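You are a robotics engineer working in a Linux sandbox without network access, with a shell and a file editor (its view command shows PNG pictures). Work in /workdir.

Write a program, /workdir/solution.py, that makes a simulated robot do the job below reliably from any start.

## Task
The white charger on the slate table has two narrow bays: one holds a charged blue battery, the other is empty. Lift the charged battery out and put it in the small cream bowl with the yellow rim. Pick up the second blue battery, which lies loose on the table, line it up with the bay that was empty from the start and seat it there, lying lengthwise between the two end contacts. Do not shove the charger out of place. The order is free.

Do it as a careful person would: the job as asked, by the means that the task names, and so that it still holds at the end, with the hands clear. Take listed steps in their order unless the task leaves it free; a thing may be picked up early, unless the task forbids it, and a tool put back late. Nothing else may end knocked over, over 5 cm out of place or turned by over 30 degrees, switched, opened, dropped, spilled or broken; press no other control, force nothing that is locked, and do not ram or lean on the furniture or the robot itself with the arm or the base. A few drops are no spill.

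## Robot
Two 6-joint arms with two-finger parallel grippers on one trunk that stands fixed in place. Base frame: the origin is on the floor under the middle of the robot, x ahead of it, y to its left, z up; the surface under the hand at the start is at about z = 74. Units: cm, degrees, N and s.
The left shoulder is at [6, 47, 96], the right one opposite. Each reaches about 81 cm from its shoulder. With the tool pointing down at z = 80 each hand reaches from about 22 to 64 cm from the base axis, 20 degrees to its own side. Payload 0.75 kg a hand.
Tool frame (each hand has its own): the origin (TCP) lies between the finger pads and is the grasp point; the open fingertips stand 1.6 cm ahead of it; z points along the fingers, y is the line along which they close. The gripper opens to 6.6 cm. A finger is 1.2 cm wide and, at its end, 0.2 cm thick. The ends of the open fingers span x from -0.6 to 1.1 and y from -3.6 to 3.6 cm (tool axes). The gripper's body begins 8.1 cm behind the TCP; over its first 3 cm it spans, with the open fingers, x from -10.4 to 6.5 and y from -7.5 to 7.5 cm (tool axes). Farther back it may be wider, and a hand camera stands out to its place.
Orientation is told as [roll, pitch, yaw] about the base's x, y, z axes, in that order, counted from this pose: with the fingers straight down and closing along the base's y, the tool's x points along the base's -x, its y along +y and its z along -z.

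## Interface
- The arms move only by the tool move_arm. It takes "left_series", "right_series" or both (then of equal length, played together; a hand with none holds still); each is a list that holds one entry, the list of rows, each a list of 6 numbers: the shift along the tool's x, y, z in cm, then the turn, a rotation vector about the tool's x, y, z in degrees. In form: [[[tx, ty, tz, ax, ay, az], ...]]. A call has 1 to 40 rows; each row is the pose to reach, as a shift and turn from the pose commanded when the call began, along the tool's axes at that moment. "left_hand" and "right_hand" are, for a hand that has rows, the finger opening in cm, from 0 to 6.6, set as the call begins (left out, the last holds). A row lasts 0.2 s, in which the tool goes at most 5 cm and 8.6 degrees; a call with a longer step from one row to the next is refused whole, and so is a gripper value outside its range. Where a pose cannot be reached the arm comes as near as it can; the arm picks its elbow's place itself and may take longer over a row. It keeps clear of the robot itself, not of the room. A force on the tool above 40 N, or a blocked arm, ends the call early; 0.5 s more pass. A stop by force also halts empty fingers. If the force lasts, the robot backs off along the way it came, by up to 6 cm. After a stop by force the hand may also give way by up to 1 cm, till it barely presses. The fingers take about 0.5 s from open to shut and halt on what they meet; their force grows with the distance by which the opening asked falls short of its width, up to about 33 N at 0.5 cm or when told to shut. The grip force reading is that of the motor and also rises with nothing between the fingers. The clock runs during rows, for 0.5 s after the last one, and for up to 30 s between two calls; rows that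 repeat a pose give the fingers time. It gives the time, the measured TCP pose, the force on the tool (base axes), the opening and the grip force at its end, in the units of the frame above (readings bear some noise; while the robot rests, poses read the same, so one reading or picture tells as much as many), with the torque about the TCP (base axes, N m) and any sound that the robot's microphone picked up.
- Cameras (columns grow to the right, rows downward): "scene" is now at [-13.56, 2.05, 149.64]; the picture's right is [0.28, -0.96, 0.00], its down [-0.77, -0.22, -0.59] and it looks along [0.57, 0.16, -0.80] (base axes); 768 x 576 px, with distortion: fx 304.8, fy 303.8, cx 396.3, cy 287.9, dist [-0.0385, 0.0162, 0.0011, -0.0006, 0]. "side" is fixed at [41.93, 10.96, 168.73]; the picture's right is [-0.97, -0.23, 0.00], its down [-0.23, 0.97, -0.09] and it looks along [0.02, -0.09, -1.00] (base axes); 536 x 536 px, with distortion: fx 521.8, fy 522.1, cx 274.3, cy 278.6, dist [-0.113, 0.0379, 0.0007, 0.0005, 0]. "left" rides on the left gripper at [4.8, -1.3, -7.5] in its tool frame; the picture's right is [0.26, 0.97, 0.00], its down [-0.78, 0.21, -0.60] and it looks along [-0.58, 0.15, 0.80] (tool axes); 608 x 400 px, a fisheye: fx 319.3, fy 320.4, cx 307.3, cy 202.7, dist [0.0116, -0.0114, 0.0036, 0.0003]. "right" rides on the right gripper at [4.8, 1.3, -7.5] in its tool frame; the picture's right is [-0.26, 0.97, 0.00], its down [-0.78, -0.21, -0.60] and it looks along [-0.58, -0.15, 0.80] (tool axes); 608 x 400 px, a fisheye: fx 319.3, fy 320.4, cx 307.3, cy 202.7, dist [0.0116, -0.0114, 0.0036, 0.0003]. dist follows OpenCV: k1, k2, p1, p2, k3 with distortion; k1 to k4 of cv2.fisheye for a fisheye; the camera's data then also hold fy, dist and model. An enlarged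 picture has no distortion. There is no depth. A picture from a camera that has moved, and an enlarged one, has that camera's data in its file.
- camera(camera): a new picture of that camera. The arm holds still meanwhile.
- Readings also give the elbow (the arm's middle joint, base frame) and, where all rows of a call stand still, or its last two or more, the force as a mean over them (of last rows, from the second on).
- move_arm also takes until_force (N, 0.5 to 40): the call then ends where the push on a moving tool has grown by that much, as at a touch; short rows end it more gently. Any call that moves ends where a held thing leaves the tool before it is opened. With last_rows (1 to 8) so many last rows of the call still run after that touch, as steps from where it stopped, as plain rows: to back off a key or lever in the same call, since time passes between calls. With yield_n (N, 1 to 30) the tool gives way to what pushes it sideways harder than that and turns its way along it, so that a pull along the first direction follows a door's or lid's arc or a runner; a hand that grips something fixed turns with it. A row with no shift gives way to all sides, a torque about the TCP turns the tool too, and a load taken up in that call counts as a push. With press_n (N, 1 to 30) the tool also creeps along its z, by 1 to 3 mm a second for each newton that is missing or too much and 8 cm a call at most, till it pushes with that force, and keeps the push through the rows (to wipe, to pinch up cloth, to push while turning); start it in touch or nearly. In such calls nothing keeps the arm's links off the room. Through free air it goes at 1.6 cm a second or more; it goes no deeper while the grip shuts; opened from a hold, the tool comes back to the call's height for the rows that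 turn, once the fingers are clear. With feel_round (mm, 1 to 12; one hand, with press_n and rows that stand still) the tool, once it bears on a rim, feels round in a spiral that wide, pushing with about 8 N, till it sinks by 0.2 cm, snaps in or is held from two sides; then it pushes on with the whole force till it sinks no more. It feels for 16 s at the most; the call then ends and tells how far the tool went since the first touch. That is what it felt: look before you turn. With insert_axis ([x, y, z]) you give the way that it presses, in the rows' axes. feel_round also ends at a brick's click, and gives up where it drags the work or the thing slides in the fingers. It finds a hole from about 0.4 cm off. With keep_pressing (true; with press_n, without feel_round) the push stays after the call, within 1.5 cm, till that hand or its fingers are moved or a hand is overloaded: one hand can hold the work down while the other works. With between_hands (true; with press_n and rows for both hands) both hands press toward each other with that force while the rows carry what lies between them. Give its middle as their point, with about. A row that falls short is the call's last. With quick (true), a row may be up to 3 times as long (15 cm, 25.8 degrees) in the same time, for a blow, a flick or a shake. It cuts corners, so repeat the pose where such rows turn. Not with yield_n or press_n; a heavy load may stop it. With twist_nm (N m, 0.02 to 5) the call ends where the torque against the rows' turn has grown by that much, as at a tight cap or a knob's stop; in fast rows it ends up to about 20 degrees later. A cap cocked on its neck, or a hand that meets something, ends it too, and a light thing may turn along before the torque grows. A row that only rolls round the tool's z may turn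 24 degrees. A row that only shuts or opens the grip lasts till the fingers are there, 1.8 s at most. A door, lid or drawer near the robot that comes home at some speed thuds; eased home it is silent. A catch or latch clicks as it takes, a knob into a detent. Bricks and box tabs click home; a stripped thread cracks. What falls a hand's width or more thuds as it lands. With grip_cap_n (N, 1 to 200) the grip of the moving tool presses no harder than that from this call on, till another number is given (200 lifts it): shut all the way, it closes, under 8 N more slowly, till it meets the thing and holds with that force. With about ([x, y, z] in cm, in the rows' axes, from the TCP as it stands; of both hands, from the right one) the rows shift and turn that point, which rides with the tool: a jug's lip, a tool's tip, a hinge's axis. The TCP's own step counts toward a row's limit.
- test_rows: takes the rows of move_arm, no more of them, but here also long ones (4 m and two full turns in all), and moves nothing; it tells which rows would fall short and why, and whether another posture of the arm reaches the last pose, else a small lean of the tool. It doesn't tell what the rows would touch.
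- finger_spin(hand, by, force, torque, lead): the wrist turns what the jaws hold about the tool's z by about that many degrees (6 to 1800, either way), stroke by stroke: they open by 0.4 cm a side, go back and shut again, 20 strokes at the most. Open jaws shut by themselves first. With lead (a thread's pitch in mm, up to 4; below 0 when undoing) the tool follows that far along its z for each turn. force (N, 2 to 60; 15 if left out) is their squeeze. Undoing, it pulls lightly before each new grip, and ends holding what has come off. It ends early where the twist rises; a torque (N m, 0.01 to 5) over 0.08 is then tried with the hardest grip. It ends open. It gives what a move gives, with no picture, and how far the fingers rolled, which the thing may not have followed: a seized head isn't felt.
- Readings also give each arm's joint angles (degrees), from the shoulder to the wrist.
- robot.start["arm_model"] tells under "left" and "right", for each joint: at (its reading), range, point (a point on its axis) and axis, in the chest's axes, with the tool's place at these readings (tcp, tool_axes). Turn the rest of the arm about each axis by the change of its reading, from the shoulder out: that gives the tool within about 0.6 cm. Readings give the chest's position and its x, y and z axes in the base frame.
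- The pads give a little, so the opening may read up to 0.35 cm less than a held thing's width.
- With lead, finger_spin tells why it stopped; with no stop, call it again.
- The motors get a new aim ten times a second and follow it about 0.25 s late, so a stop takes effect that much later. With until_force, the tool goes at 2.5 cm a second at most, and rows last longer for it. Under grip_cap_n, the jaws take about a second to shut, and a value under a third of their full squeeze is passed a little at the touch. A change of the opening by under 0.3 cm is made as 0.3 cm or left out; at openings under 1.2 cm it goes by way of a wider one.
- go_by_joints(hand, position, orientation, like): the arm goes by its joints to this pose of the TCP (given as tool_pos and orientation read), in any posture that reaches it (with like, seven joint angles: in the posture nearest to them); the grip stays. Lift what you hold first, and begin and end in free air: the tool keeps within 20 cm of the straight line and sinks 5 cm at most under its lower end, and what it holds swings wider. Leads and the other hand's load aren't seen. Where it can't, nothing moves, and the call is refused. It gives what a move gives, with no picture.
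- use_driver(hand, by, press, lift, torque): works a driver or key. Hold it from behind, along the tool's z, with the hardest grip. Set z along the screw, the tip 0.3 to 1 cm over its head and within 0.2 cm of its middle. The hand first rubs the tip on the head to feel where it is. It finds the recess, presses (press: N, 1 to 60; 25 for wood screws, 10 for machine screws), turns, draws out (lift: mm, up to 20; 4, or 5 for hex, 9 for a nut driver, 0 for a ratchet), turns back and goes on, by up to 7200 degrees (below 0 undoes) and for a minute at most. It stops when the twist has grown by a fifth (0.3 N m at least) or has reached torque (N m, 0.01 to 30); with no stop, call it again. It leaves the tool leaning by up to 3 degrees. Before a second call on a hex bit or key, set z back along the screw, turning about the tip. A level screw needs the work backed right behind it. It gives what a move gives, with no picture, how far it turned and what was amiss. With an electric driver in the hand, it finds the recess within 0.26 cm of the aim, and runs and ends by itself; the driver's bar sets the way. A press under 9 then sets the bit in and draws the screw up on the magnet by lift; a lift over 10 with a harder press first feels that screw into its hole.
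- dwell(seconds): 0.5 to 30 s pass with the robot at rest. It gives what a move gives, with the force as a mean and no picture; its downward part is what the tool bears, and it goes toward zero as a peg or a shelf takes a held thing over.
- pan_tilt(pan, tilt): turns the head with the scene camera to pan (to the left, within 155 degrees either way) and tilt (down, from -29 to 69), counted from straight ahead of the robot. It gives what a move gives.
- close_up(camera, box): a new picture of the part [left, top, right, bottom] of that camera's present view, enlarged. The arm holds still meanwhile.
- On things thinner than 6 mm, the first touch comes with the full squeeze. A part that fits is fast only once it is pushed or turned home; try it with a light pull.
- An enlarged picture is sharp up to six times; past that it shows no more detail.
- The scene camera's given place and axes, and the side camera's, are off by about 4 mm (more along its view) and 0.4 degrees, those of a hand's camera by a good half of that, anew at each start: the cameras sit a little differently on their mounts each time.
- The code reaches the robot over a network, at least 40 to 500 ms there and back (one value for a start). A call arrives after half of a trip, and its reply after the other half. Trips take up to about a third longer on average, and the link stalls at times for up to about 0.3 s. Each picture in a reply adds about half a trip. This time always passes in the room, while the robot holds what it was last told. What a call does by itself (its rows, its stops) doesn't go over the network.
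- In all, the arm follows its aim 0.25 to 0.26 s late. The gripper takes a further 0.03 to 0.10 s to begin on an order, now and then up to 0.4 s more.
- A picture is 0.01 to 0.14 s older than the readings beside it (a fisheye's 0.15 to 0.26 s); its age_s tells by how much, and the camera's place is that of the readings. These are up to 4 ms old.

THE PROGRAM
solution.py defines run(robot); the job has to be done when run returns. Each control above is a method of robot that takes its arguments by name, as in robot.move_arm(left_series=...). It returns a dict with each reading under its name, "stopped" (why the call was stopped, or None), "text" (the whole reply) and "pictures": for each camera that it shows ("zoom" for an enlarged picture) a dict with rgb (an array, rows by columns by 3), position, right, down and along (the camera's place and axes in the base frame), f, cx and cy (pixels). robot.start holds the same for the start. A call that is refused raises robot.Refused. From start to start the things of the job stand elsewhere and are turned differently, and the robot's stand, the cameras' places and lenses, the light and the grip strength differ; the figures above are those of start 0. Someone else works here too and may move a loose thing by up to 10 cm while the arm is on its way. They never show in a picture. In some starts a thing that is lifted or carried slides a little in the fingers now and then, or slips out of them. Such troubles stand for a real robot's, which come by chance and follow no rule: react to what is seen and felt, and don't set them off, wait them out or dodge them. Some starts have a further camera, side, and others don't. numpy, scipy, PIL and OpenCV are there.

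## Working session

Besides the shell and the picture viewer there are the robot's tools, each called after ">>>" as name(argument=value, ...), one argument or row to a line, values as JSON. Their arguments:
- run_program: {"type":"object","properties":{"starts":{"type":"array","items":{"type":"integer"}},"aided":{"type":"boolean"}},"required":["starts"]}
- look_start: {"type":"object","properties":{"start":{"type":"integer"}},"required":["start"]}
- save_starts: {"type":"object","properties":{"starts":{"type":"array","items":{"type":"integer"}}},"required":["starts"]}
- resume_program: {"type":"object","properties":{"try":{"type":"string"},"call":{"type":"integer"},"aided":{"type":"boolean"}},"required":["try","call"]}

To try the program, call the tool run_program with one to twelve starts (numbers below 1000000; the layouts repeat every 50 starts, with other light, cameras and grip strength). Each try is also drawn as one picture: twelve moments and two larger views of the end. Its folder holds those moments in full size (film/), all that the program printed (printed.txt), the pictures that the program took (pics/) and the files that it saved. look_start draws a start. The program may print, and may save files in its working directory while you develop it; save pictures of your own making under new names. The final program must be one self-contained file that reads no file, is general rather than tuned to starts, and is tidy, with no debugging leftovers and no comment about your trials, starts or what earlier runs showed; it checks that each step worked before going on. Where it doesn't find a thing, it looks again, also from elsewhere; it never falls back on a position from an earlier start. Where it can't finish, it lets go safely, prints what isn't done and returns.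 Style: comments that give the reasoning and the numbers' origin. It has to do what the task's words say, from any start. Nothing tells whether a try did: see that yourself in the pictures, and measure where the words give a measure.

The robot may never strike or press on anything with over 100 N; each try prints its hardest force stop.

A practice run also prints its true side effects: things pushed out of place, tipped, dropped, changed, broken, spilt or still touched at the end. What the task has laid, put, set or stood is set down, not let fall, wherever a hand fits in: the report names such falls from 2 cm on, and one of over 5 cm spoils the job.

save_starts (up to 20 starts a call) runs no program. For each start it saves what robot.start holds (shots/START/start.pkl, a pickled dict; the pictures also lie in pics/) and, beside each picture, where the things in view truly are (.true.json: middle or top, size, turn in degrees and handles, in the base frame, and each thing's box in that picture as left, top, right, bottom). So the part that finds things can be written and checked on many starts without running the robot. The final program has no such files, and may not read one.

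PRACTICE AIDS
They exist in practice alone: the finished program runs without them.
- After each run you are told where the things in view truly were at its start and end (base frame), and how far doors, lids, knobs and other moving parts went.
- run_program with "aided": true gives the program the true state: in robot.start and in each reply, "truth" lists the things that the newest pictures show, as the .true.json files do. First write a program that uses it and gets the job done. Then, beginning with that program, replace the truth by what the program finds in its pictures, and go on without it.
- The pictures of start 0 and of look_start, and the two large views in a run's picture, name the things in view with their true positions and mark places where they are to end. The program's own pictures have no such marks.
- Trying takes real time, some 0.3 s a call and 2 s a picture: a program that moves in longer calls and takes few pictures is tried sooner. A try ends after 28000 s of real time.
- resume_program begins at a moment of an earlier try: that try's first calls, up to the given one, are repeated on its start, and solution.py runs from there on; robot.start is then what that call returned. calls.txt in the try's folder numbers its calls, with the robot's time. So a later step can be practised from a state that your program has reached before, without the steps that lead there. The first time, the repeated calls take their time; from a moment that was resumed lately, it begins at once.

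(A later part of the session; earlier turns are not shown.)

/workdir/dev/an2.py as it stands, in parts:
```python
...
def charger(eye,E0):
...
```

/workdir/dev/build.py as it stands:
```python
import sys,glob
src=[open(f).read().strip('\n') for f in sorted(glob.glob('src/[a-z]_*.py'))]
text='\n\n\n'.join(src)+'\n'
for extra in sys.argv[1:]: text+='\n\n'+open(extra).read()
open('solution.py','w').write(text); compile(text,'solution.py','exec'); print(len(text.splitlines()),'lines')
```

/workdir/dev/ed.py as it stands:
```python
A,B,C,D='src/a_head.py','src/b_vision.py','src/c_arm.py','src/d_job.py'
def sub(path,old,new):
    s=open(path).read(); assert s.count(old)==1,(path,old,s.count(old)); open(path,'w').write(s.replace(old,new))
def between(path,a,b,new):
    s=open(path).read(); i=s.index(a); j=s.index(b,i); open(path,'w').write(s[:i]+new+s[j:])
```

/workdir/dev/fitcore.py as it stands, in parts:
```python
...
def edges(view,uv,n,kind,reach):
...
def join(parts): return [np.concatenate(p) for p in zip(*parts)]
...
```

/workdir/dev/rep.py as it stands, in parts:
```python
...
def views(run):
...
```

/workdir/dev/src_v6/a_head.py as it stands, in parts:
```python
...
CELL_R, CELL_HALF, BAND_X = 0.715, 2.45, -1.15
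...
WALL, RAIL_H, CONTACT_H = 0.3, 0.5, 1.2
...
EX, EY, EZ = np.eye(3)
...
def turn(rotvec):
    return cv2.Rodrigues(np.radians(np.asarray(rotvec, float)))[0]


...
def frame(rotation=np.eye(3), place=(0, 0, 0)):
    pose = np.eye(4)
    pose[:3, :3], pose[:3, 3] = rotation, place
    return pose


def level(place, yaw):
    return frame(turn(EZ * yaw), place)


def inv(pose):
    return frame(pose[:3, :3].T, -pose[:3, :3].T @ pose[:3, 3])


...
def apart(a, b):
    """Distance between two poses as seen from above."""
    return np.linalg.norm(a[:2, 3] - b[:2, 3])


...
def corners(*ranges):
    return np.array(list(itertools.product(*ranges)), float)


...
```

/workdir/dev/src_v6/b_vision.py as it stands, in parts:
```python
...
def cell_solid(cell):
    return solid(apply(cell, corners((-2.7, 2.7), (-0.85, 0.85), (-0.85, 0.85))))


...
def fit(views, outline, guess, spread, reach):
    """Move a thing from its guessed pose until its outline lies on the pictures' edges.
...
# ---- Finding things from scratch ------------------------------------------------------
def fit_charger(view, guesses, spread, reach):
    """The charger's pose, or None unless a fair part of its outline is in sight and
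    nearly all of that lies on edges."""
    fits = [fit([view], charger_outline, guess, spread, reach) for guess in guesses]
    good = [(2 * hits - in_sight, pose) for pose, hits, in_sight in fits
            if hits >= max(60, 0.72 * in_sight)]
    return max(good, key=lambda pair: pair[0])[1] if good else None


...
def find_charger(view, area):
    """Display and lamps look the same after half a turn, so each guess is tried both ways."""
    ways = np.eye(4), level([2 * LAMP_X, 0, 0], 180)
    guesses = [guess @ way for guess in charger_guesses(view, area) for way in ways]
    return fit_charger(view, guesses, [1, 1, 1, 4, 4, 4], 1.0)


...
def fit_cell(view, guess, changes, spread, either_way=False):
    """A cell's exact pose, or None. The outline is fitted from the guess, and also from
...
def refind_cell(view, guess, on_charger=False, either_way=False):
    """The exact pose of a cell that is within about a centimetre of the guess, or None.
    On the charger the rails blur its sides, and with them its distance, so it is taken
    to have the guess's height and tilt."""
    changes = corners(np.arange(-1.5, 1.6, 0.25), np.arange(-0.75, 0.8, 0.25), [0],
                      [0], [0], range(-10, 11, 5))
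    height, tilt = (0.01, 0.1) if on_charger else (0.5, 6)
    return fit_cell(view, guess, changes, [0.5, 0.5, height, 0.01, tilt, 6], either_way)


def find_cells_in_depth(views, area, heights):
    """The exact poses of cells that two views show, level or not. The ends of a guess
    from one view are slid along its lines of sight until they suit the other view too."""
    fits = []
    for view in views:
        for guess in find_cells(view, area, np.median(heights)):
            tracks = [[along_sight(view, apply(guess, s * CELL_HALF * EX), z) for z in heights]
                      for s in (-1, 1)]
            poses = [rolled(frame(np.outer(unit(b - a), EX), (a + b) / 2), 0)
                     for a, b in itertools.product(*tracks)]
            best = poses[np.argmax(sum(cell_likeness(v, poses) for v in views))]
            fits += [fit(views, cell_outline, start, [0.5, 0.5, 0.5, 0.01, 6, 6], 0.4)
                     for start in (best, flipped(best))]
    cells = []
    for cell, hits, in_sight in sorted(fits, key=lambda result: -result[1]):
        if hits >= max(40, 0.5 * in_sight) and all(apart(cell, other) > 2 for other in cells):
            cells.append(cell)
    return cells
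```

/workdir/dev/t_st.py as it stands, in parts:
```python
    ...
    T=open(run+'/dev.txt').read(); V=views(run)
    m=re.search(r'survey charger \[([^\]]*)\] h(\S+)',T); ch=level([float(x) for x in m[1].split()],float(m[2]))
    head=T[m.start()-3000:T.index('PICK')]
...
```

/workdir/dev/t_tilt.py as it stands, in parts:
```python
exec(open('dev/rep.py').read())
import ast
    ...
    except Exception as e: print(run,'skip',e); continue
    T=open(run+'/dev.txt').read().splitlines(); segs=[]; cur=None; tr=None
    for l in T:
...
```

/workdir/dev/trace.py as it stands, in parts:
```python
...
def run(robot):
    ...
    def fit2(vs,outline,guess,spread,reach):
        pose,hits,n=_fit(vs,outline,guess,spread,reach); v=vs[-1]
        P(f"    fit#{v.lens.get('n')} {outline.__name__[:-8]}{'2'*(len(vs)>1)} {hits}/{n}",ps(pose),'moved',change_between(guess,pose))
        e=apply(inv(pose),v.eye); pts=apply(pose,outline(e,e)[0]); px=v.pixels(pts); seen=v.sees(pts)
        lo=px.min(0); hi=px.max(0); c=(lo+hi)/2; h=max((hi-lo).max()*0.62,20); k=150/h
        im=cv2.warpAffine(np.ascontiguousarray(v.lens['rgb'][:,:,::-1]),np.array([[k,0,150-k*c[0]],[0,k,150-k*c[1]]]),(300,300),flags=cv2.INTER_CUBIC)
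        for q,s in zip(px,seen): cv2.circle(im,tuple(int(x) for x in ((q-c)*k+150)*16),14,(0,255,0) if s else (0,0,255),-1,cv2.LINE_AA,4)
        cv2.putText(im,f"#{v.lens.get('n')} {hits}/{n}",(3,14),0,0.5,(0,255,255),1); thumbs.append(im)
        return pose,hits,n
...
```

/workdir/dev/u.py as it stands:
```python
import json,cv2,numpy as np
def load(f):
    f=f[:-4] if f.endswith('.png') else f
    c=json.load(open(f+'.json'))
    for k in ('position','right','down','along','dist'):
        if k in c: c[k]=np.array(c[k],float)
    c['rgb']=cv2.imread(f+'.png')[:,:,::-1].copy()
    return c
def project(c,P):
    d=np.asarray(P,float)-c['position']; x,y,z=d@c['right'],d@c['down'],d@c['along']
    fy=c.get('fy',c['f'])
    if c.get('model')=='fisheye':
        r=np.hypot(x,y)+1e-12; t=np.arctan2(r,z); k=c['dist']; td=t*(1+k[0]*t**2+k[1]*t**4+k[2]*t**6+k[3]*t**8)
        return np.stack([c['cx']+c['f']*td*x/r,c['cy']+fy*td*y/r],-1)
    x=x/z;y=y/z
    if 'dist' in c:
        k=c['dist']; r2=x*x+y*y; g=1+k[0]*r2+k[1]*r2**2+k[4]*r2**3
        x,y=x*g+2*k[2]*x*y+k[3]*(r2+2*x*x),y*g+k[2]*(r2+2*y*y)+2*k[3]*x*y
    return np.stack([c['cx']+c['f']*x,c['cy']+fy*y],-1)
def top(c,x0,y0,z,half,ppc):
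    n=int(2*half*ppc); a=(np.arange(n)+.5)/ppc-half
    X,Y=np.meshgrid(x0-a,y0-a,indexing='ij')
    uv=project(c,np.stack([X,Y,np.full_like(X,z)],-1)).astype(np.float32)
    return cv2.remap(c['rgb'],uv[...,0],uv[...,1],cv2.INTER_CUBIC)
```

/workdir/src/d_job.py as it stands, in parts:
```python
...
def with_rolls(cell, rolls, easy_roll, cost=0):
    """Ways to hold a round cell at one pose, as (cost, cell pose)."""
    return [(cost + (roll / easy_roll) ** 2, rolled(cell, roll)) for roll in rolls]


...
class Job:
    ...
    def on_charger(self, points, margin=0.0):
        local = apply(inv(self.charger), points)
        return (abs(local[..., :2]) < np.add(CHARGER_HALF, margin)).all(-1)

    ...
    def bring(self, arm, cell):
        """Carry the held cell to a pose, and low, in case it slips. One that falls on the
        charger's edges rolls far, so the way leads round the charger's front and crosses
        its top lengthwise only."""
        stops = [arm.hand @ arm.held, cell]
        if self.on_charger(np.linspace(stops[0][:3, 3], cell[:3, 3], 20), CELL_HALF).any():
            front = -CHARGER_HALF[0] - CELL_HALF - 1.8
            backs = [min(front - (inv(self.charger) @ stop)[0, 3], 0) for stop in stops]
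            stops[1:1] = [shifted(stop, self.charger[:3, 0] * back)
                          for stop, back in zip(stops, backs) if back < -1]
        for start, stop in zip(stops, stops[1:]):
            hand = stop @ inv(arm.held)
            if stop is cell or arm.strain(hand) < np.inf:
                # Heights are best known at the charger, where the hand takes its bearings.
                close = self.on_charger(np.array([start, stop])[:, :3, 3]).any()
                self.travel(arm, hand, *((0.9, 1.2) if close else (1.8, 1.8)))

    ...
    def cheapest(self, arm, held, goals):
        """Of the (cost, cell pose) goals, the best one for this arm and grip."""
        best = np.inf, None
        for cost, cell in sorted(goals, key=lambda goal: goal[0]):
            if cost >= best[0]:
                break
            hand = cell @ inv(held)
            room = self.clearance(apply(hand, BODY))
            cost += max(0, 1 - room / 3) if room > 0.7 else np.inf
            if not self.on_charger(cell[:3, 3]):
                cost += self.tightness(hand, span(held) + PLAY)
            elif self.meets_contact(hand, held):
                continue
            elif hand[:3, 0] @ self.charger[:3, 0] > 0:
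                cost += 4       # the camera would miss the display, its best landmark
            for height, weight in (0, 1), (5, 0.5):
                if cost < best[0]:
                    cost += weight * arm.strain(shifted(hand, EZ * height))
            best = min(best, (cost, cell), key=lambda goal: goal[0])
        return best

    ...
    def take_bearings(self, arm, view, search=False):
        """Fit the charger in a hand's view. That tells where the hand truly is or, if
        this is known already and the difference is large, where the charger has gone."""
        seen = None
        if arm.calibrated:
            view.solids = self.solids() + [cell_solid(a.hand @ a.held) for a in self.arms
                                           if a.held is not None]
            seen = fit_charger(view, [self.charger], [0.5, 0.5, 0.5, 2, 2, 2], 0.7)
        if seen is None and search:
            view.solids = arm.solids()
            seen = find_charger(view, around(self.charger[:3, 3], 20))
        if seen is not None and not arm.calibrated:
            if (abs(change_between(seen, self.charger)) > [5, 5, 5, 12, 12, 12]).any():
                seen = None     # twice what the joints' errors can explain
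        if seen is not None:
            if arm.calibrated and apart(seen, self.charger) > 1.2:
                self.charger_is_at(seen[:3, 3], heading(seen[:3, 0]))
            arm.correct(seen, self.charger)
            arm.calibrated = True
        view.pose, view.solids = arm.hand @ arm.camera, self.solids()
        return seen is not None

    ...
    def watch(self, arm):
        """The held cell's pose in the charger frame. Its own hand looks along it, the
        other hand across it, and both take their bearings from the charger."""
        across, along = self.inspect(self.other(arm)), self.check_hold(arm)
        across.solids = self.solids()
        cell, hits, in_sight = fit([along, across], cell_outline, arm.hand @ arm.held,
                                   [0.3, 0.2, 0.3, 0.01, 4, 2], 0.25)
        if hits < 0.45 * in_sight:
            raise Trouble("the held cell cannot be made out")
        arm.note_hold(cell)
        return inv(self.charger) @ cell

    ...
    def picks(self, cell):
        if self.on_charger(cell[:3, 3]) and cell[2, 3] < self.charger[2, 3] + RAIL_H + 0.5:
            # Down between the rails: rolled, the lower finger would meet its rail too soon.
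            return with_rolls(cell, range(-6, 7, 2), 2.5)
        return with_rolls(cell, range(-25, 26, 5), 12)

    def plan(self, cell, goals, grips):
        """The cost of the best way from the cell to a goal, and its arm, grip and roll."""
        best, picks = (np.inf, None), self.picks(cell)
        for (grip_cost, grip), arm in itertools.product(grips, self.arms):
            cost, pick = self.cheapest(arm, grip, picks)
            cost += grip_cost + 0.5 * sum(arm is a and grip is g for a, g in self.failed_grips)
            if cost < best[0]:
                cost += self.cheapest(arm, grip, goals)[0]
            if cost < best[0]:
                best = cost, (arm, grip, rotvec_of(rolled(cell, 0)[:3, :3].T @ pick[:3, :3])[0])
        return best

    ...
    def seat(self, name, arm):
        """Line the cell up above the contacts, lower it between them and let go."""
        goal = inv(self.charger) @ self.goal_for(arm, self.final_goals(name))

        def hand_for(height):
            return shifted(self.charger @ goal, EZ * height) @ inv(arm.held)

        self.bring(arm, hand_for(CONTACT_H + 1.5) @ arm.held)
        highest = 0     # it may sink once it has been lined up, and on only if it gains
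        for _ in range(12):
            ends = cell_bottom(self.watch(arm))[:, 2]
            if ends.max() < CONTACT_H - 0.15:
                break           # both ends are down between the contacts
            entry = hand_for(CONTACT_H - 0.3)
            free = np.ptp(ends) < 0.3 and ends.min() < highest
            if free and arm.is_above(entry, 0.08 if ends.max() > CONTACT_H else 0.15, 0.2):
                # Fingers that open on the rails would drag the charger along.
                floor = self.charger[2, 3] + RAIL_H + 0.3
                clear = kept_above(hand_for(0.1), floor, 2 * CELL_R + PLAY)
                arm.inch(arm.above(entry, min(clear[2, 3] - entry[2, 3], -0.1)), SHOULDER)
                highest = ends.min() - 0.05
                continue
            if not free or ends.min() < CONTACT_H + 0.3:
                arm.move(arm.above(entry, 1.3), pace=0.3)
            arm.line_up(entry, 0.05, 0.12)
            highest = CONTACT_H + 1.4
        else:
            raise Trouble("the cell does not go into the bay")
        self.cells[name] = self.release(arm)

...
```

```bash
cd /workdir && cat > dev/t_watch.py <<'EOF'
exec(open('dev/rep.py').read())
import ast,copy
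def parse(s,h,t=0): return level(np.array(s.split(),float),float(h))@frame(turn(EY*-float(t)))
rows=[]
for run in sys.argv[1:]:
    try: V=views(run)
    except Exception as e: print(run,'skip',e); continue
    T=open(run+'/dev.txt').read().splitlines(); ch=None; tch=None
    for i,l in enumerate(T):
        if (m:=re.search(r'survey charger \[([^\]]*)\] h(\S+)',l)): ch=parse(m[1],m[2])
        if 'truth' in l and '] [' in l:
            k=l.index('] ['); tr=ast.literal_eval(l[l.index('truth')+6:k+1]); tch=dict(ast.literal_eval(l[k+2:])).get('rger',tch)
        if 'watch in bay' not in l: continue
        a=int(re.search(r'fit#(\d+) cell2',T[i-1])[1]); j=i-2
        while not re.search(r'fit#\d+ cell ',T[j]): j-=1
        m=re.search(r'fit#(\d+) cell \S+ \[([^\]]*)\] h(\S+) t(\S+)',T[j]); b=int(m[1]); g=parse(m[2],m[3],m[4])
        acc=any('correct' in x for x in T[j-3:j] if True) and 'correct' in ''.join(T[j-2:j])
        true=min((np.array(c[0]) for c in tr),key=lambda c:np.linalg.norm(c-g[:3,3]))-[*tch,76]
        out=[]
        def two(along,across,g):
            c,h,n=fit([along,across],cell_outline,g,[0.3,0.2,0.3,0.01,4,2],0.25); return c,h/n
        def err(c): return (inv(ch)@c)[:3,3]-true
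        along,across=V[b],V[a]; c0,q0=two(along,across,g); out.append((err(c0),q0))
        v=copy.copy(along); v.solids=along.solids+[cell_solid(g)]
        seen,hits,n=fit([v],charger_outline,ch,[.5,.5,.5,2,2,2],0.7)
        if hits>=35 and hits>=0.72*n:
            d=ch@inv(seen); v2=copy.copy(along); v2.pose=d@along.pose
            v2.solids=[s for s in along.solids]; c1,q1=two(v2,across,d@g)
        else: c1,q1=c0,q0
        out.append((err(c1),q1))
        c2,h,n2=fit([across],cell_outline,g,[0.4,0.1,0.4,0.01,4,1],0.35); out.append((err(c2),h/max(n2,1)))
        print(run[5:],f'{hits}/{n}','A' if acc else '-',' | '.join(f'{e} {q:.2f}' for e,q in out),f'z {true[2]:.1f}',flush=True)
        rows.append([acc,hits]+[x for e,q in out for x in (*e,q)])
rows=np.array(rows,float); np.save('/tmp/watch.npy',rows)
for name,s in (('accepted',rows[:,0]>0),('not',rows[:,0]==0)):
    print(name,s.sum()); r=rows[s,2:].reshape(-1,3,4); print(' mean',r.mean(0).ravel()); print(' std ',r.std(0).ravel()); print(' max ',abs(r).max(0).ravel())
EOF
time python3 dev/t_watch.py runs/021* runs/018* runs/016* runs/020* 2>&1 | cut -c1-200 > /tmp/w.txt; grep -v " A " /tmp/w.txt | tail -70
```

```text
021_start104 56/57 - [ 0.06  0.10 -0.04] 0.68 | [ 0.06 -0.12 -0.05] 0.76 | [ 0.06  0.05 -0.04] 0.74 z 3.4
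021_start104 51/55 - [ 0.29  0.15 -0.09] 0.60 | [-0.03 -0.10  0.09] 0.70 | [-0.02  0.05 -0.01] 0.79 z 2.8
021_start104 50/55 - [ 0.28  0.16 -0.13] 0.55 | [ 0.00 -0.11 -0.02] 0.64 | [ 0.01  0.07 -0.06] 0.77 z 2.6
021_start104 53/54 - [ 0.34  0.25 -0.29] 0.59 | [-0.01 -0.06 -0.02] 0.60 | [ 0.02  0.23 -0.26] 0.82 z 1.5
016_start25 49/49 - [ 0.04  0.00 -0.24] 0.53 | [ 0.05 -0.01 -0.00] 0.54 | [ 0.05 -0.02 -0.04] 0.67 z 4.3
016_start25 53/53 - [ 0.09  0.04 -0.22] 0.66 | [ 0.11 -0.02 -0.04] 0.77 | [ 0.11 -0.04 -0.04] 0.84 z 3.1
016_start25 51/51 - [ 0.33  0.09 -0.42] 0.50 | [ 0.31  0.04 -0.20] 0.61 | [ 0.34  0.09 -0.61] 0.18 z 1.3
020_start86 55/57 - [-0.04  0.05 -0.05] 0.53 | [-0.05  0.04 -0.04] 0.53 | [-0.04  0.10 -0.05] 0.76 z 3.4
020_start86 52/63 - [-0.03  0.07 -0.01] 0.58 | [-0.03  0.01  0.02] 0.55 | [-0.02  0.09 -0.03] 0.76 z 2.8
accepted 119
 mean [-0.02  0.03 -0.03  0.65 -0.01  0.03 -0.04  0.64 -0.01 -0.02  0.00  0.76]
 std  [ 0.15  0.05  0.05  0.08  0.16  0.05  0.06  0.09  0.16  0.05  0.06  0.12]
 max  [ 1.29  0.16  0.17  0.81  1.30  0.16  0.40  0.82  1.32  0.15  0.34  0.96]
not 9
 mean [ 0.15  0.10 -0.17  0.58  0.05 -0.03 -0.03  0.63  0.06  0.07 -0.13  0.70]
 std  [ 0.15  0.07  0.13  0.06  0.10  0.06  0.07  0.09  0.11  0.07  0.19  0.19]
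 max  [ 0.34  0.25  0.42  0.68  0.31  0.12  0.20  0.77  0.34  0.23  0.61  0.84]
real	1m11.432s
user	1m8.254s
sys	0m2.428s
```

```bash
cd /workdir && python3 - <<'EOF'
import re
for l in open('/tmp/w.txt'):
    m=re.search(r'A \[([^\]]*)\] (\S+)',l)
    if m:
        e=list(map(float,m[1].split()))
        if max(map(abs,e))>0.14 or float(m[2])<0.52: print(l.rstrip())
EOF
grep -h "fit#[0-9]* charger" runs/021*/dev.txt runs/018*/dev.txt runs/020*/dev.txt| python3 -c "
import sys,re,numpy as np
R=[]
for l in sys.stdin:
    m=re.search(r'charger (\d+)/(\d+) .*moved \[([^\]]*)\]',l); h,n=int(m[1]),int(m[2]); e=np.array(m[3].split(),float)
    if 20<=h<60 and h>=0.72*n: R.append([h,n,*e])
R=np.array(R); np.set_printoptions(precision=2,suppress=True)
for lo,hi in ((20,30),(30,40),(40,50),(50,60)):
    r=R[(R[:,0]>=lo)&(R[:,0]<hi)]; print(lo,hi,len(r),r[:,2:].std(0) if len(r) else '',abs(r[:,2:]).max(0) if len(r) else '')
"
```

```text
021_start105 98/98 A [-0.00  0.02  0.01] 0.51 | [-0.00  0.02  0.01] 0.52 | [-0.01 -0.04  0.04] 0.96 z 3.5
021_start108 109/110 A [-0.00  0.02 -0.17] 0.68 | [-0.00  0.01 -0.17] 0.68 | [-0.01  0.05  0.16] 0.70 z 1.3
021_start109 106/111 A [ 0.13  0.16  0.09] 0.58 | [ 0.13  0.16  0.09] 0.58 | [ 0.08  0.15  0.17] 0.52 z 1.5
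018_start0 97/105 A [ 0.16  0.16  0.01] 0.51 | [ 0.16  0.16  0.01] 0.51 | [ 0.15  0.10  0.07] 0.59 z 4.4
018_start14 107/118 A [-1.29  0.05  0.07] 0.29 | [-1.30  0.05  0.08] 0.29 | [-1.32  0.03  0.34] 0.09 z 2.7
018_start2 100/101 A [-0.07  0.08  0.11] 0.51 | [-0.06  0.08  0.09] 0.50 | [-0.03 -0.01  0.04] 0.80 z 4.1
018_start2 110/115 A [-0.09  0.06 -0.02] 0.50 | [-0.09  0.06 -0.02] 0.49 | [-0.06  0.02 -0.18] 0.63 z 2.9
020_start59 86/105 A [ 0.02  0.07  0.00] 0.51 | [ 0.02  0.07  0.00] 0.51 | [ 0.02 -0.02 -0.02] 0.87 z 3.3
020_start86 83/94 A [-0.83 -0.02 -0.14] 0.28 | [-0.86 -0.03 -0.13] 0.27 | [-0.85 -0.02 -0.16] 0.17 z 1.4
20 30 0  
30 40 1 [0. 0. 0. 0. 0. 0.] [0.02 0.07 0.   0.06 0.1  0.12]
40 50 34 [0.03 0.08 0.05 0.13 0.21 0.11] [0.08 0.21 0.14 0.44 0.76 0.3 ]
50 60 91 [0.05 0.09 0.04 0.18 0.16 0.11] [0.21 0.3  0.13 0.55 0.78 0.42]
```

```bash
cd /workdir && cat > /tmp/e.py <<'EOF'
exec(open('dev/ed.py').read())
sub(B,'''def fit_charger(view, guesses, spread, reach):
    """The charger's pose, or None unless a fair part of its outline is in sight and
    nearly all of that lies on edges."""''','''def fit_charger(view, guesses, spread, reach, least):
    """The charger's pose, or None unless nearly all of its outline's points in sight lie
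    on edges, and at least so many (of some 200) do."""''')
sub(B,'if hits >= max(60, 0.72 * in_sight)]','if hits >= max(least, 0.72 * in_sight)]')
sub(B,'return fit_charger(view, guesses, [1, 1, 1, 4, 4, 4], 1.0)','return fit_charger(view, guesses, [1, 1, 1, 4, 4, 4], 1.0, least=60)')
sub(D,'seen = fit_charger(view, [self.charger], [0.5, 0.5, 0.5, 2, 2, 2], 0.7)','seen = fit_charger(view, [self.charger], [0.5, 0.5, 0.5, 2, 2, 2], 0.7, least=40)')
between(B,'''    On the charger the rails blur its sides''','''def find_cells_in_depth''','''    One view can mistake tilt for distance, so it keeps the guess's tilt. On the charger
    the rails blur its sides, and with them its distance, so it keeps the height too."""
    changes = corners(np.arange(-1.5, 1.6, 0.25), np.arange(-0.75, 0.8, 0.25), [0],
                      [0], [0], range(-10, 11, 5))
    spread = [0.5, 0.5, 0.01 if on_charger else 0.3, 0.01, 0.1, 6]
    return fit_cell(view, guess, changes, spread, either_way)


''')
sub(D,'if hits < 0.45 * in_sight:','if hits < 0.4 * in_sight:')
sub(D,'''            if ends.max() < CONTACT_H - 0.15:
''','''            if ends.max() < CONTACT_H - 0.15 and np.ptp(ends) < 0.6:
''')
between(D,'''        if self.on_charger(cell[:3, 3]) and cell[2, 3] <''','''    def plan(''','''        if not self.on_charger(cell[:3, 3]):
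            return with_rolls(cell, range(-25, 26, 5), 12)
        # Down between the rails, the lower finger of a rolled hand meets its rail too soon.
        most = 6 if cell[2, 3] < self.charger[2, 3] + RAIL_H + 0.5 else 20
        return with_rolls(cell, range(-most, most + 1, 2), most / 2.4)

''')
sub(D,'''        if self.on_charger(np.linspace(stops[0][:3, 3], cell[:3, 3], 20), CELL_HALF).any():
''','''        way = np.linspace(stops[0][:3, 3], cell[:3, 3], 20)
        if apart(*stops) > 2.5 and self.on_charger(way, CELL_HALF).any():
''')
EOF
python3 /tmp/e.py && grep -n "def refind_cell" -A10 src/b_vision.py
```

```text
451:def refind_cell(view, guess, on_charger=False, either_way=False):
452-    """The exact pose of a cell that is within about a centimetre of the guess, or None.
453-    One view can mistake tilt for distance, so it keeps the guess's tilt. On the charger
454-    the rails blur its sides, and with them its distance, so it keeps the height too."""
455-    changes = corners(np.arange(-1.5, 1.6, 0.25), np.arange(-0.75, 0.8, 0.25), [0],
456-                      [0], [0], range(-10, 11, 5))
457-    spread = [0.5, 0.5, 0.01 if on_charger else 0.3, 0.01, 0.1, 6]
458-    return fit_cell(view, guess, changes, spread, either_way)
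459-
460-
461-def find_cells_in_depth(views, area, heights):
```

```bash
cd /workdir && python3 dev/build.py dev/trace.py
```

```text
1612 lines
```

>>> run_program(
  starts=[112,113,114,115,116,117,118,119,120,121,122,123],
  aided=true,
)

```text
start 112: the program ran to its end; ended at 309 s after 146 calls; force stops 0; side effects: none; picture: runs/022_start112/film.png
truly, at the start (base frame, cm): rechargeable cell middle [46.3, -12.1, 76.7], turned -90.0 degrees; small mixing bowl middle [48.6, 10.9, 76.8], turned 96.0 degrees; rechargeable cell middle [53.4, -31.4, 74.7], turned 176.0 degrees; left charger bay top [46.2, -7.8, 76.0], turned -90.0 degrees; cell charger middle [44.7, -10.0, 75.6], turned -90.0 degrees; cell charger cord middle [57.6, -8.4, 77.2]; cell charger plug middle [68.0, -10.0, 76.1], turned -90.0 degrees
truly, at the end (base frame, cm): rechargeable cell middle [48.7, 11.5, 75.2], turned -90.0 degrees; small mixing bowl middle [48.6, 10.9, 76.8], turned 96.0 degrees; rechargeable cell middle [46.2, -7.8, 76.7], turned -89.0 degrees; left charger bay top [46.2, -7.8, 76.0], turned -90.0 degrees; cell charger middle [44.7, -10.0, 75.6], turned -90.0 degrees; cell charger cord middle [57.6, -8.4, 77.2]
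Looking again: the charger is not where it was.
Done: the loose cell seated in the empty bay.
Done: the charged cell in the bowl.

start 113: the program ran to its end; ended at 195 s after 79 calls; force stops 0; side effects: none; picture: runs/022_start113/film.png
truly, at the start (base frame, cm): rechargeable cell middle [46.2, -7.1, 76.7], turned -90.0 degrees; small mixing bowl middle [34.1, 10.8, 76.8], turned -104.0 degrees; rechargeable cell middle [34.4, -23.7, 74.7], turned 127.0 degrees; left charger bay top [46.2, -2.8, 76.0], turned -90.0 degrees; cell charger middle [44.6, -5.0, 75.6], turned -90.0 degrees; cell charger cord middle [57.6, -3.4, 77.2]; cell charger plug middle [68.0, -5.0, 76.1], turned -90.0 degrees
truly, at the end (base frame, cm): rechargeable cell middle [33.7, 10.1, 75.2], turned -30.0 degrees; small mixing bowl middle [34.1, 10.8, 76.8], turned -104.0 degrees; rechargeable cell middle [46.1, -2.7, 76.7], turned -89.0 degrees; left charger bay top [46.2, -2.8, 76.0], turned -90.0 degrees; cell charger middle [44.7, -5.0, 75.6], turned -90.0 degrees
Done: the loose cell seated in the empty bay.
Done: the charged cell in the bowl.

start 114: the program ran to its end; ended at 304 s after 132 calls; force stops 0; side effects: none; picture: runs/022_start114/film.png
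truly, at the start (base frame, cm): rechargeable cell middle [51.3, -2.1, 76.7], turned -90.0 degrees; small mixing bowl middle [36.6, 18.9, 76.8], turned 172.0 degrees; rechargeable cell middle [56.8, -15.9, 74.7], turned 57.0 degrees; left charger bay top [51.2, 2.2, 76.0], turned -90.0 degrees; cell charger middle [49.7, 0.0, 75.6], turned -90.0 degrees; cell charger cord middle [62.6, 1.6, 77.2]; cell charger plug middle [73.0, 0.0, 76.1], turned -90.0 degrees
truly, at the end (base frame, cm): rechargeable cell middle [36.8, 19.1, 75.2], turned -69.0 degrees; small mixing bowl middle [36.6, 18.9, 76.8], turned 172.0 degrees; rechargeable cell middle [51.3, 2.3, 76.7], turned -90.0 degrees; left charger bay top [51.2, 2.2, 76.0], turned -90.0 degrees
Looking again: the cell is not where it was expected.
Done: the loose cell seated in the empty bay.
Done: the charged cell in the bowl.

start 115: the program ran to its end; ended at 211 s after 98 calls; force stops 0; side effects: none; picture: runs/022_start115/film.png
truly, at the start (base frame, cm): rechargeable cell middle [46.2, -7.1, 76.7], turned -90.0 degrees; small mixing bowl middle [37.0, 17.4, 76.8], turned -87.0 degrees; rechargeable cell middle [36.3, -29.5, 74.7], turned -151.0 degrees; left charger bay top [46.2, -2.8, 76.0], turned -90.0 degrees; cell charger middle [44.6, -5.0, 75.6], turned -90.0 degrees; cell charger cord middle [57.6, -3.4, 77.2]; cell charger plug middle [68.0, -5.0, 76.1], turned -90.0 degrees
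truly, at the end (base frame, cm): rechargeable cell middle [36.6, 17.2, 75.2], turned -50.0 degrees; small mixing bowl middle [37.0, 17.4, 76.8], turned -87.0 degrees; rechargeable cell middle [46.4, -2.9, 76.7], turned -89.0 degrees; left charger bay top [46.2, -2.7, 76.0], turned -90.0 degrees; cell charger middle [44.7, -4.9, 75.6], turned -90.0 degrees
Done: the loose cell seated in the empty bay.
Done: the charged cell in the bowl.

start 116: the program ran to its end; ended at 279 s after 126 calls; force stops 0; side effects: none; picture: runs/022_start116/film.png
truly, at the start (base frame, cm): rechargeable cell middle [46.2, -12.1, 76.7], turned -90.0 degrees; small mixing bowl middle [45.2, 13.8, 76.8], turned 155.0 degrees; rechargeable cell middle [51.3, -18.8, 74.7], turned -28.0 degrees; left charger bay top [46.2, -7.8, 76.0], turned -90.0 degrees; cell charger middle [44.6, -10.0, 75.6], turned -90.0 degrees; cell charger cord middle [57.6, -8.4, 77.2]; cell charger plug middle [68.0, -10.0, 76.1], turned -90.0 degrees
truly, at the end (base frame, cm): rechargeable cell middle [45.3, 13.9, 75.2], turned -89.0 degrees; small mixing bowl middle [45.2, 13.8, 76.8], turned 155.0 degrees; rechargeable cell middle [46.1, -7.8, 76.7], turned -89.0 degrees; left charger bay top [46.2, -7.7, 76.0], turned -90.0 degrees; cell charger middle [44.7, -9.9, 75.6], turned -90.0 degrees; cell charger cord middle [57.6, -8.4, 77.2]
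Done: the loose cell seated in the empty bay.
Done: the charged cell in the bowl.

start 117: the program ran to its end; ended at 256 s after 115 calls; force stops 0; side effects: none; picture: runs/022_start117/film.png
truly, at the start (base frame, cm): rechargeable cell middle [51.2, -7.1, 76.7], turned -90.0 degrees; small mixing bowl middle [38.6, 22.3, 76.8], turned 24.0 degrees; rechargeable cell middle [35.2, -17.8, 74.7], turned -54.0 degrees; left charger bay top [51.2, -2.8, 76.0], turned -90.0 degrees; cell charger middle [49.6, -5.0, 75.6], turned -90.0 degrees; cell charger cord middle [62.6, -3.5, 77.2]
truly, at the end (base frame, cm): rechargeable cell middle [38.7, 22.4, 75.2], turned -90.0 degrees; small mixing bowl middle [38.6, 22.3, 76.8], turned 24.0 degrees; rechargeable cell middle [51.0, -2.7, 76.7], turned -89.0 degrees; left charger bay top [51.2, -2.7, 76.0], turned -90.0 degrees
Looking again: the cell is not where it was expected.
Done: the loose cell seated in the empty bay.
Done: the charged cell in the bowl.

start 118: the program ran to its end; ended at 316 s after 131 calls; force stops 0; side effects: none; picture: runs/022_start118/film.png
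truly, at the start (base frame, cm): rechargeable cell middle [51.3, -2.1, 76.7], turned -90.0 degrees; small mixing bowl middle [45.9, 20.9, 76.8], turned -2.0 degrees; rechargeable cell middle [55.0, -19.2, 74.7], turned 115.0 degrees; left charger bay top [51.2, 2.2, 76.0], turned -90.0 degrees; cell charger middle [49.7, 0.0, 75.6], turned -90.0 degrees; cell charger cord middle [62.6, 1.5, 77.2]; cell charger plug middle [73.0, 0.0, 76.1], turned -90.0 degrees
truly, at the end (base frame, cm): rechargeable cell middle [45.9, 21.0, 75.2], turned -89.0 degrees; small mixing bowl middle [45.9, 20.9, 76.8], turned -2.0 degrees; rechargeable cell middle [51.1, 2.2, 76.7], turned -89.0 degrees; left charger bay top [51.2, 2.3, 76.0], turned -90.0 degrees
Looking again: the cell is not where it was expected.
Done: the loose cell seated in the empty bay.
Done: the charged cell in the bowl.

start 119: the program ran to its end; ended at 235 s after 97 calls; force stops 0; side effects: none; picture: runs/022_start119/film.png
truly, at the start (base frame, cm): rechargeable cell middle [46.2, -7.1, 76.7], turned -90.0 degrees; small mixing bowl middle [38.2, 22.2, 76.8], turned 127.0 degrees; rechargeable cell middle [44.0, -24.0, 74.7], turned -36.0 degrees; left charger bay top [46.2, -2.8, 76.0], turned -90.0 degrees; cell charger middle [44.6, -5.0, 75.6], turned -90.0 degrees; cell charger cord middle [57.6, -3.4, 77.2]; cell charger plug middle [68.0, -5.0, 76.1], turned -90.0 degrees
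truly, at the end (base frame, cm): rechargeable cell middle [38.7, 22.3, 75.2], turned -70.0 degrees; small mixing bowl middle [38.2, 22.2, 76.8], turned 127.0 degrees; rechargeable cell middle [46.1, -2.9, 76.7], turned -90.0 degrees; left charger bay top [46.2, -2.8, 76.0], turned -90.0 degrees; cell charger middle [44.7, -5.0, 75.6], turned -90.0 degrees
Done: the loose cell seated in the empty bay.
Done: the charged cell in the bowl.

start 120: the program ran to its end; ended at 230 s after 103 calls; force stops 0; side effects: none; picture: runs/022_start120/film.png
truly, at the start (base frame, cm): rechargeable cell middle [46.2, -7.1, 76.7], turned -90.0 degrees; small mixing bowl middle [46.1, 12.2, 76.8], turned 10.0 degrees; rechargeable cell middle [46.6, -22.5, 74.7], turned 87.0 degrees; left charger bay top [46.2, -2.8, 76.0], turned -90.0 degrees; cell charger middle [44.6, -5.0, 75.6], turned -90.0 degrees; cell charger cord middle [57.6, -3.4, 77.2]; cell charger plug middle [68.0, -5.0, 76.1], turned -90.0 degrees
truly, at the end (base frame, cm): rechargeable cell middle [46.1, 12.2, 75.2], turned -90.0 degrees; small mixing bowl middle [46.1, 12.2, 76.8], turned 10.0 degrees; rechargeable cell middle [46.1, -2.7, 76.7], turned -90.0 degrees; left charger bay top [46.2, -2.8, 76.0], turned -90.0 degrees; cell charger middle [44.6, -5.0, 75.6], turned -90.0 degrees
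Done: the loose cell seated in the empty bay.
Done: the charged cell in the bowl.

start 121: the program ran to its end; ended at 266 s after 116 calls; force stops 0; side effects: none; picture: runs/022_start121/film.png
truly, at the start (base frame, cm): rechargeable cell middle [51.2, -7.1, 76.7], turned -90.0 degrees; small mixing bowl middle [43.4, 16.7, 76.8], turned -73.0 degrees; rechargeable cell middle [57.1, -14.9, 74.7], turned 105.0 degrees; left charger bay top [51.2, -2.8, 76.0], turned -90.0 degrees; cell charger middle [49.6, -5.0, 75.6], turned -90.0 degrees; cell charger cord middle [62.6, -3.5, 77.2]
truly, at the end (base frame, cm): rechargeable cell middle [43.0, 16.9, 75.2], turned -89.0 degrees; small mixing bowl middle [43.4, 16.7, 76.8], turned -73.0 degrees; rechargeable cell middle [51.4, -2.7, 76.7], turned -89.0 degrees; left charger bay top [51.2, -2.8, 76.0], turned -90.0 degrees
Done: the loose cell seated in the empty bay.
Done: the charged cell in the bowl.

start 122: the program ran to its end; ended at 290 s after 116 calls; force stops 0; side effects: none; picture: runs/022_start122/film.png
truly, at the start (base frame, cm): rechargeable cell middle [46.2, -7.1, 76.7], turned -90.0 degrees; small mixing bowl middle [42.7, 10.4, 76.8], turned 97.0 degrees; rechargeable cell middle [38.1, -18.3, 74.7], turned 63.0 degrees; left charger bay top [46.2, -2.8, 76.0], turned -90.0 degrees; cell charger middle [44.6, -5.0, 75.6], turned -90.0 degrees; cell charger cord middle [57.6, -3.4, 77.2]; cell charger plug middle [68.0, -5.0, 76.1], turned -90.0 degrees
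truly, at the end (base frame, cm): rechargeable cell middle [42.6, 10.5, 75.2], turned -89.0 degrees; small mixing bowl middle [42.7, 10.4, 76.8], turned 97.0 degrees; rechargeable cell middle [46.2, -2.6, 76.7], turned -89.0 degrees; left charger bay top [46.2, -2.8, 76.0], turned -90.0 degrees; cell charger middle [44.7, -5.0, 75.6], turned -90.0 degrees
Looking again: the cell is not where it was expected.
Done: the loose cell seated in the empty bay.
Done: the charged cell in the bowl.

start 123: the program ran to its end; ended at 246 s after 117 calls; force stops 0; side effects: none; picture: runs/022_start123/film.png
truly, at the start (base frame, cm): rechargeable cell middle [46.2, -7.1, 76.7], turned -90.0 degrees; small mixing bowl middle [35.7, 17.9, 76.8], turned -52.0 degrees; rechargeable cell middle [42.8, -17.3, 74.7], turned 10.0 degrees; left charger bay top [46.2, -2.8, 76.0], turned -90.0 degrees; cell charger middle [44.6, -5.0, 75.6], turned -90.0 degrees; cell charger cord middle [57.6, -3.4, 77.2]; cell charger plug middle [68.0, -5.0, 76.1], turned -90.0 degrees
truly, at the end (base frame, cm): rechargeable cell middle [35.4, 17.6, 75.2], turned -30.0 degrees; small mixing bowl middle [35.7, 17.9, 76.8], turned -52.0 degrees; rechargeable cell middle [46.4, -2.9, 76.7], turned -91.0 degrees; left charger bay top [46.2, -2.8, 76.0], turned -90.0 degrees; cell charger middle [44.7, -5.0, 75.6], turned -90.0 degrees
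Done: the loose cell seated in the empty bay.
Done: the charged cell in the bowl.
```

```bash
cd /workdir && for s in 112 114 117 118 122; do echo "=== $s"; grep -B16 "TROUBLE" runs/022_start$s/dev.txt | cut -c1-210 | uniq; done
```

```text
=== 112
 182.0       truth [([48.7, 11.5, 75.2], -90.0, 66), ([46.1, -7.9, 79.3], -90.0, 7)] [('bowl', [48.6, 10.9]), ('rger', [44.7, -10.0])]
 182.0     bowl#93 [ 48.25  10.75  74.00] h0.0 t0.0
 188.6   travel right to [34.53 -8.11 78.91] err [-0.06  0.14  0.09 -0.02 -0.03 -0.06] q [ 58  35  90 -14  52  68] 
 191.9   travel right to [ 30.01   0.03  76.22] err [-0.20 -0.01 -0.11 -0.00  0.20 -0.00] q [ 67  46  74 -12  57  75] 
 191.9       truth [([48.7, 11.5, 75.2], -90.0, 66), ([29.9, 0.2, 76.5], -90.0, 8)] [('bowl', [48.6, 10.9]), ('rger', [44.7, -10.0])]
 191.9     fit#96 cell 79/98 [29.84 -0.00 76.32] h-0.2 t-0.4 moved [ 0.04  0.00 -0.09 -0.00  0.20 -0.21]
 191.9   check_hold held [-0.07 -0.03 -0.20] axis [-0.98 -0.01  0.18] open 1.28 
 194.9   move right err [-0.10 -0.03  0.03 -0.08  0.23 -0.23] 
 196.7   set_fingers right 2.23 -> 2.28 F 0.2 
 200.2   inch right SW err [-0.11 -0.10 -0.05 -0.20  0.26 -0.12] dz -0.05 F [ 3.10  7.00 -7.40] 
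 200.2       truth [([48.7, 11.5, 75.2], -90.0, 66), ([29.9, 0.2, 74.7], -90.0, 9)] [('bowl', [48.6, 10.9]), ('rger', [44.7, -10.0])]
 200.2     cells#100 ['[29.93 -0.04 74.54] h0.0 t0.0 L0.99']
 200.2     fit#100 cell 89/98 [ 29.87   0.01  74.51] h0.0 t-0.0 moved [-0.06  0.04 -0.03 -0.00  0.01  0.00]
 200.2     fit#100 cell 57/98 [ 31.02   0.03  74.68] h-179.9 t-0.0 moved [-0.20  0.06  0.14  0.00 -0.00  0.06]
 200.2 TROUBLE Trouble('the charger is not where it was')
=== 114
  85.1   travel right to [ 36.00 -36.00 104.00] err [-0.15 -0.12 -0.00  0.03 -0.27  0.16] q [ 20 -10 102   0  87  21] 
  85.1 PICK charged left [-1.00  0.00  0.09] pitch 5 roll 0 at [29.97 -0.04 74.41] h-0.6 t0.0
  86.1   set_fingers left 2.23 -> 2.22 F 0.0 
  92.1   travel left to [29.50 -0.04 79.98] err [-0.11  0.05 -0.09  0.21  0.25  0.26] q [67 43 71 -6 64 70] 
  92.1       truth [([28.8, -0.5, 74.7], -91.0, 9), ([56.8, -15.9, 74.7], 57.0, 0)] [('bowl', [36.6, 18.9]), ('rger', [49.7, 0.0])]
  92.1     cells#41 ['[ 29.99   0.15  74.41] h0.0 t0.0 L1.00']
  92.1     fit#41 cell 88/98 [ 30.03   0.14  74.41] h-0.1 t0.0 moved [ 0.04 -0.01 -0.00 -0.00 -0.01 -0.13]
  92.1     fit#41 cell 58/98 [ 31.33   0.14  74.42] h-179.7 t0.0 moved [ 0.04 -0.01  0.01 -0.00  0.00  0.25]
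  92.1       truth [([28.8, -0.5, 74.7], -91.0, 9), ([56.8, -15.9, 74.7], 57.0, 0)] [('bowl', [36.6, 18.9]), ('rger', [49.7, 0.0])]
  92.1     bowl#42 [ 36.75  19.75  74.00] h0.0 t0.0
  95.8   move left err [ 0.00 -0.07 -0.01 -0.04 -0.11  0.12] 
  95.8       truth [([34.8, 1.0, 74.7], -92.0, 69), ([56.8, -15.9, 74.7], 57.0, 0)] [('bowl', [36.6, 18.9]), ('rger', [49.7, 0.0])]
  95.8     fit#44 cell 6/98 [ 29.89   0.17  74.42] h1.3 t0.0 moved [-0.14  0.03  0.01 -0.00 -0.00  1.39]
  95.8 LET_GO charged left
  95.8 TROUBLE Trouble('the cell is not where it was expected')
=== 117
  80.6   travel right to [ 36.00 -36.00 104.00] err [ 0.01 -0.03  0.09  0.21 -0.17 -0.01] q [20 -5 96  1 91 23] 
  80.6 PICK charged left [-1.00  0.00  0.09] pitch 5 roll 0 at [ 30.00   0.17  74.62] h-0.8 t0.0
  81.6   set_fingers left 2.23 -> 2.23 F 0.0 
  87.4   travel left to [ 29.53   0.18  80.19] err [ 0.01  0.06  0.00  0.39  0.18  0.12] q [65 44 70 -9 66 64] 
  87.4       truth [([30.2, 0.6, 74.7], -91.0, 9), ([35.2, -17.8, 74.7], -54.0, 0)] [('bowl', [38.6, 22.3]), ('rger', [49.7, -4.9])]
  87.4     cells#39 ['[ 29.75   0.29  74.62] h0.0 t0.0 L1.00']
  87.4     fit#39 cell 88/98 [ 29.81   0.29  74.55] h-0.8 t0.0 moved [ 0.06 -0.01 -0.07 -0.00 -0.01 -0.80]
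  87.4     fit#39 cell 55/98 [ 31.12   0.27  74.54] h179.3 t0.0 moved [ 0.07 -0.02 -0.08  0.00  0.00 -0.71]
  87.4       truth [([30.2, 0.6, 74.7], -91.0, 9), ([35.2, -17.8, 74.7], -54.0, 0)] [('bowl', [38.6, 22.3]), ('rger', [49.7, -4.9])]
  87.4     bowl#40 [ 37.50  22.00  74.00] h0.0 t0.0
  91.0   move left err [-0.13  0.16 -0.22  0.50  0.27 -0.10] 
  91.0       truth [([25.4, -1.5, 74.7], -93.0, 48), ([35.2, -17.8, 74.7], -54.0, 0)] [('bowl', [38.6, 22.3]), ('rger', [49.7, -4.9])]
  91.0     fit#42 cell 0/98 [ 29.81   0.29  74.55] h-0.8 t0.0 moved [ 0.00  0.00  0.00  0.00  0.00  0.00]
  91.0 LET_GO charged left
  91.0 TROUBLE Trouble('the cell is not where it was expected')
=== 118
 136.2   travel left to [  36.00   36.00  104.00] err [-0.20  0.01 -0.14 -0.21  0.05  0.23] q [ 20 -10 102   0  85  19] 
 136.2 PICK loose right [ 0.98 -0.00 -0.17] pitch 10 roll 0 at [ 54.84 -19.88  74.72] h-148.0 t0.0
 137.1   set_fingers right 2.23 -> 2.27 F 0.1 
 142.2   travel right to [ 54.05 -20.37  80.26] err [ 0.02  0.03  0.04  0.23 -0.06 -0.27] q [29 41 74  3 54 -5] 
 142.2       truth [([45.9, 21.0, 75.2], -89.0, 9), ([55.0, -19.2, 74.7], 115.0, 0)] [('bowl', [45.9, 20.9]), ('rger', [49.7, 0.1])]
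 142.2     cells#60 ['[ 54.85 -19.89  74.72] h-156.0 t0.0 L0.97']
 142.2     fit#60 cell 98/98 [ 55.22 -19.73  74.41] h-155.5 t-0.0 moved [ 0.38  0.16 -0.30  0.00 -0.01  0.47]
 142.2     fit#60 cell 52/98 [ 53.69 -20.43  74.37] h24.4 t-0.0 moved [ 0.03 -0.01 -0.34 -0.00  0.00  0.41]
 142.2       truth [([45.9, 21.0, 75.2], -89.0, 9), ([55.0, -19.2, 74.7], 115.0, 0)] [('bowl', [45.9, 20.9]), ('rger', [49.7, 0.1])]
 142.2     bowl#61 [ 46.00  20.75  74.00] h0.0 t0.0
 146.7   move right err [ 0.07 -0.03  0.14 -0.19 -0.41 -0.10] 
 146.7       truth [([45.9, 21.0, 75.2], -89.0, 9), ([57.2, -25.1, 74.7], 69.0, 1)] [('bowl', [45.9, 20.9]), ('rger', [49.7, 0.1])]
 146.7     fit#63 cell 1/98 [ 55.26 -19.80  74.42] h-155.8 t-0.0 moved [ 0.03 -0.07  0.01  0.00  0.00 -0.26]
 146.7 LET_GO loose right
 146.7 TROUBLE Trouble('the cell is not where it was expected')
=== 122
 138.3   correct left by [-0.04 -0.01  0.01  0.06 -0.02 -0.09] off [ 0.11 -0.10  0.00  1.54 -2.35 -0.81] shift [-0.50  0.17 -0.05] 
 138.3 PICK loose right [-0.91  0.00  0.42] pitch 25 roll 0 at [ 37.66 -18.41  74.72] h152.0 t0.0
 139.8   set_fingers right 2.23 -> 2.24 F 0.0 
 148.0   travel right to [ 39.67 -19.49  79.92] err [ 0.11 -0.03 -0.12  0.06 -0.38  0.05] q [  29   37   87   24   70 -128] 
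 148.0       truth [([42.6, 10.5, 75.2], -89.0, 9), ([38.1, -18.3, 74.7], 63.0, 0)] [('bowl', [42.7, 10.4]), ('rger', [44.7, -5.0])]
 148.0     cells#61 ['[ 38.02 -18.68  74.72] h152.0 t0.0 L0.96']
 148.0     fit#61 cell 96/98 [ 37.81 -18.57  74.47] h152.7 t-0.0 moved [-0.20  0.11 -0.24 -0.00 -0.01  0.66]
 148.0     fit#61 cell 57/98 [ 36.65 -17.97  74.46] h-27.1 t0.0 moved [-0.22  0.10 -0.26 -0.00 -0.00  0.92]
 148.0       truth [([42.6, 10.5, 75.2], -89.0, 9), ([38.1, -18.3, 74.7], 63.0, 0)] [('bowl', [42.7, 10.4]), ('rger', [44.7, -5.0])]
 148.0     bowl#62 [ 42.25  10.00  74.00] h0.0 t0.0
 152.4   move right err [ 0.03 -0.04 -0.11 -0.07 -0.11 -0.16] 
 152.4       truth [([42.6, 10.5, 75.2], -89.0, 9), ([35.2, -10.4, 74.7], 51.0, 67)] [('bowl', [42.7, 10.4]), ('rger', [44.7, -5.0])]
 152.4     fit#64 cell 0/87 [ 37.81 -18.57  74.47] h152.7 t-0.0 moved [ 0.00  0.00  0.00  0.00  0.00  0.00]
 152.4 LET_GO loose right
 152.4 TROUBLE Trouble('the cell is not where it was expected')
```

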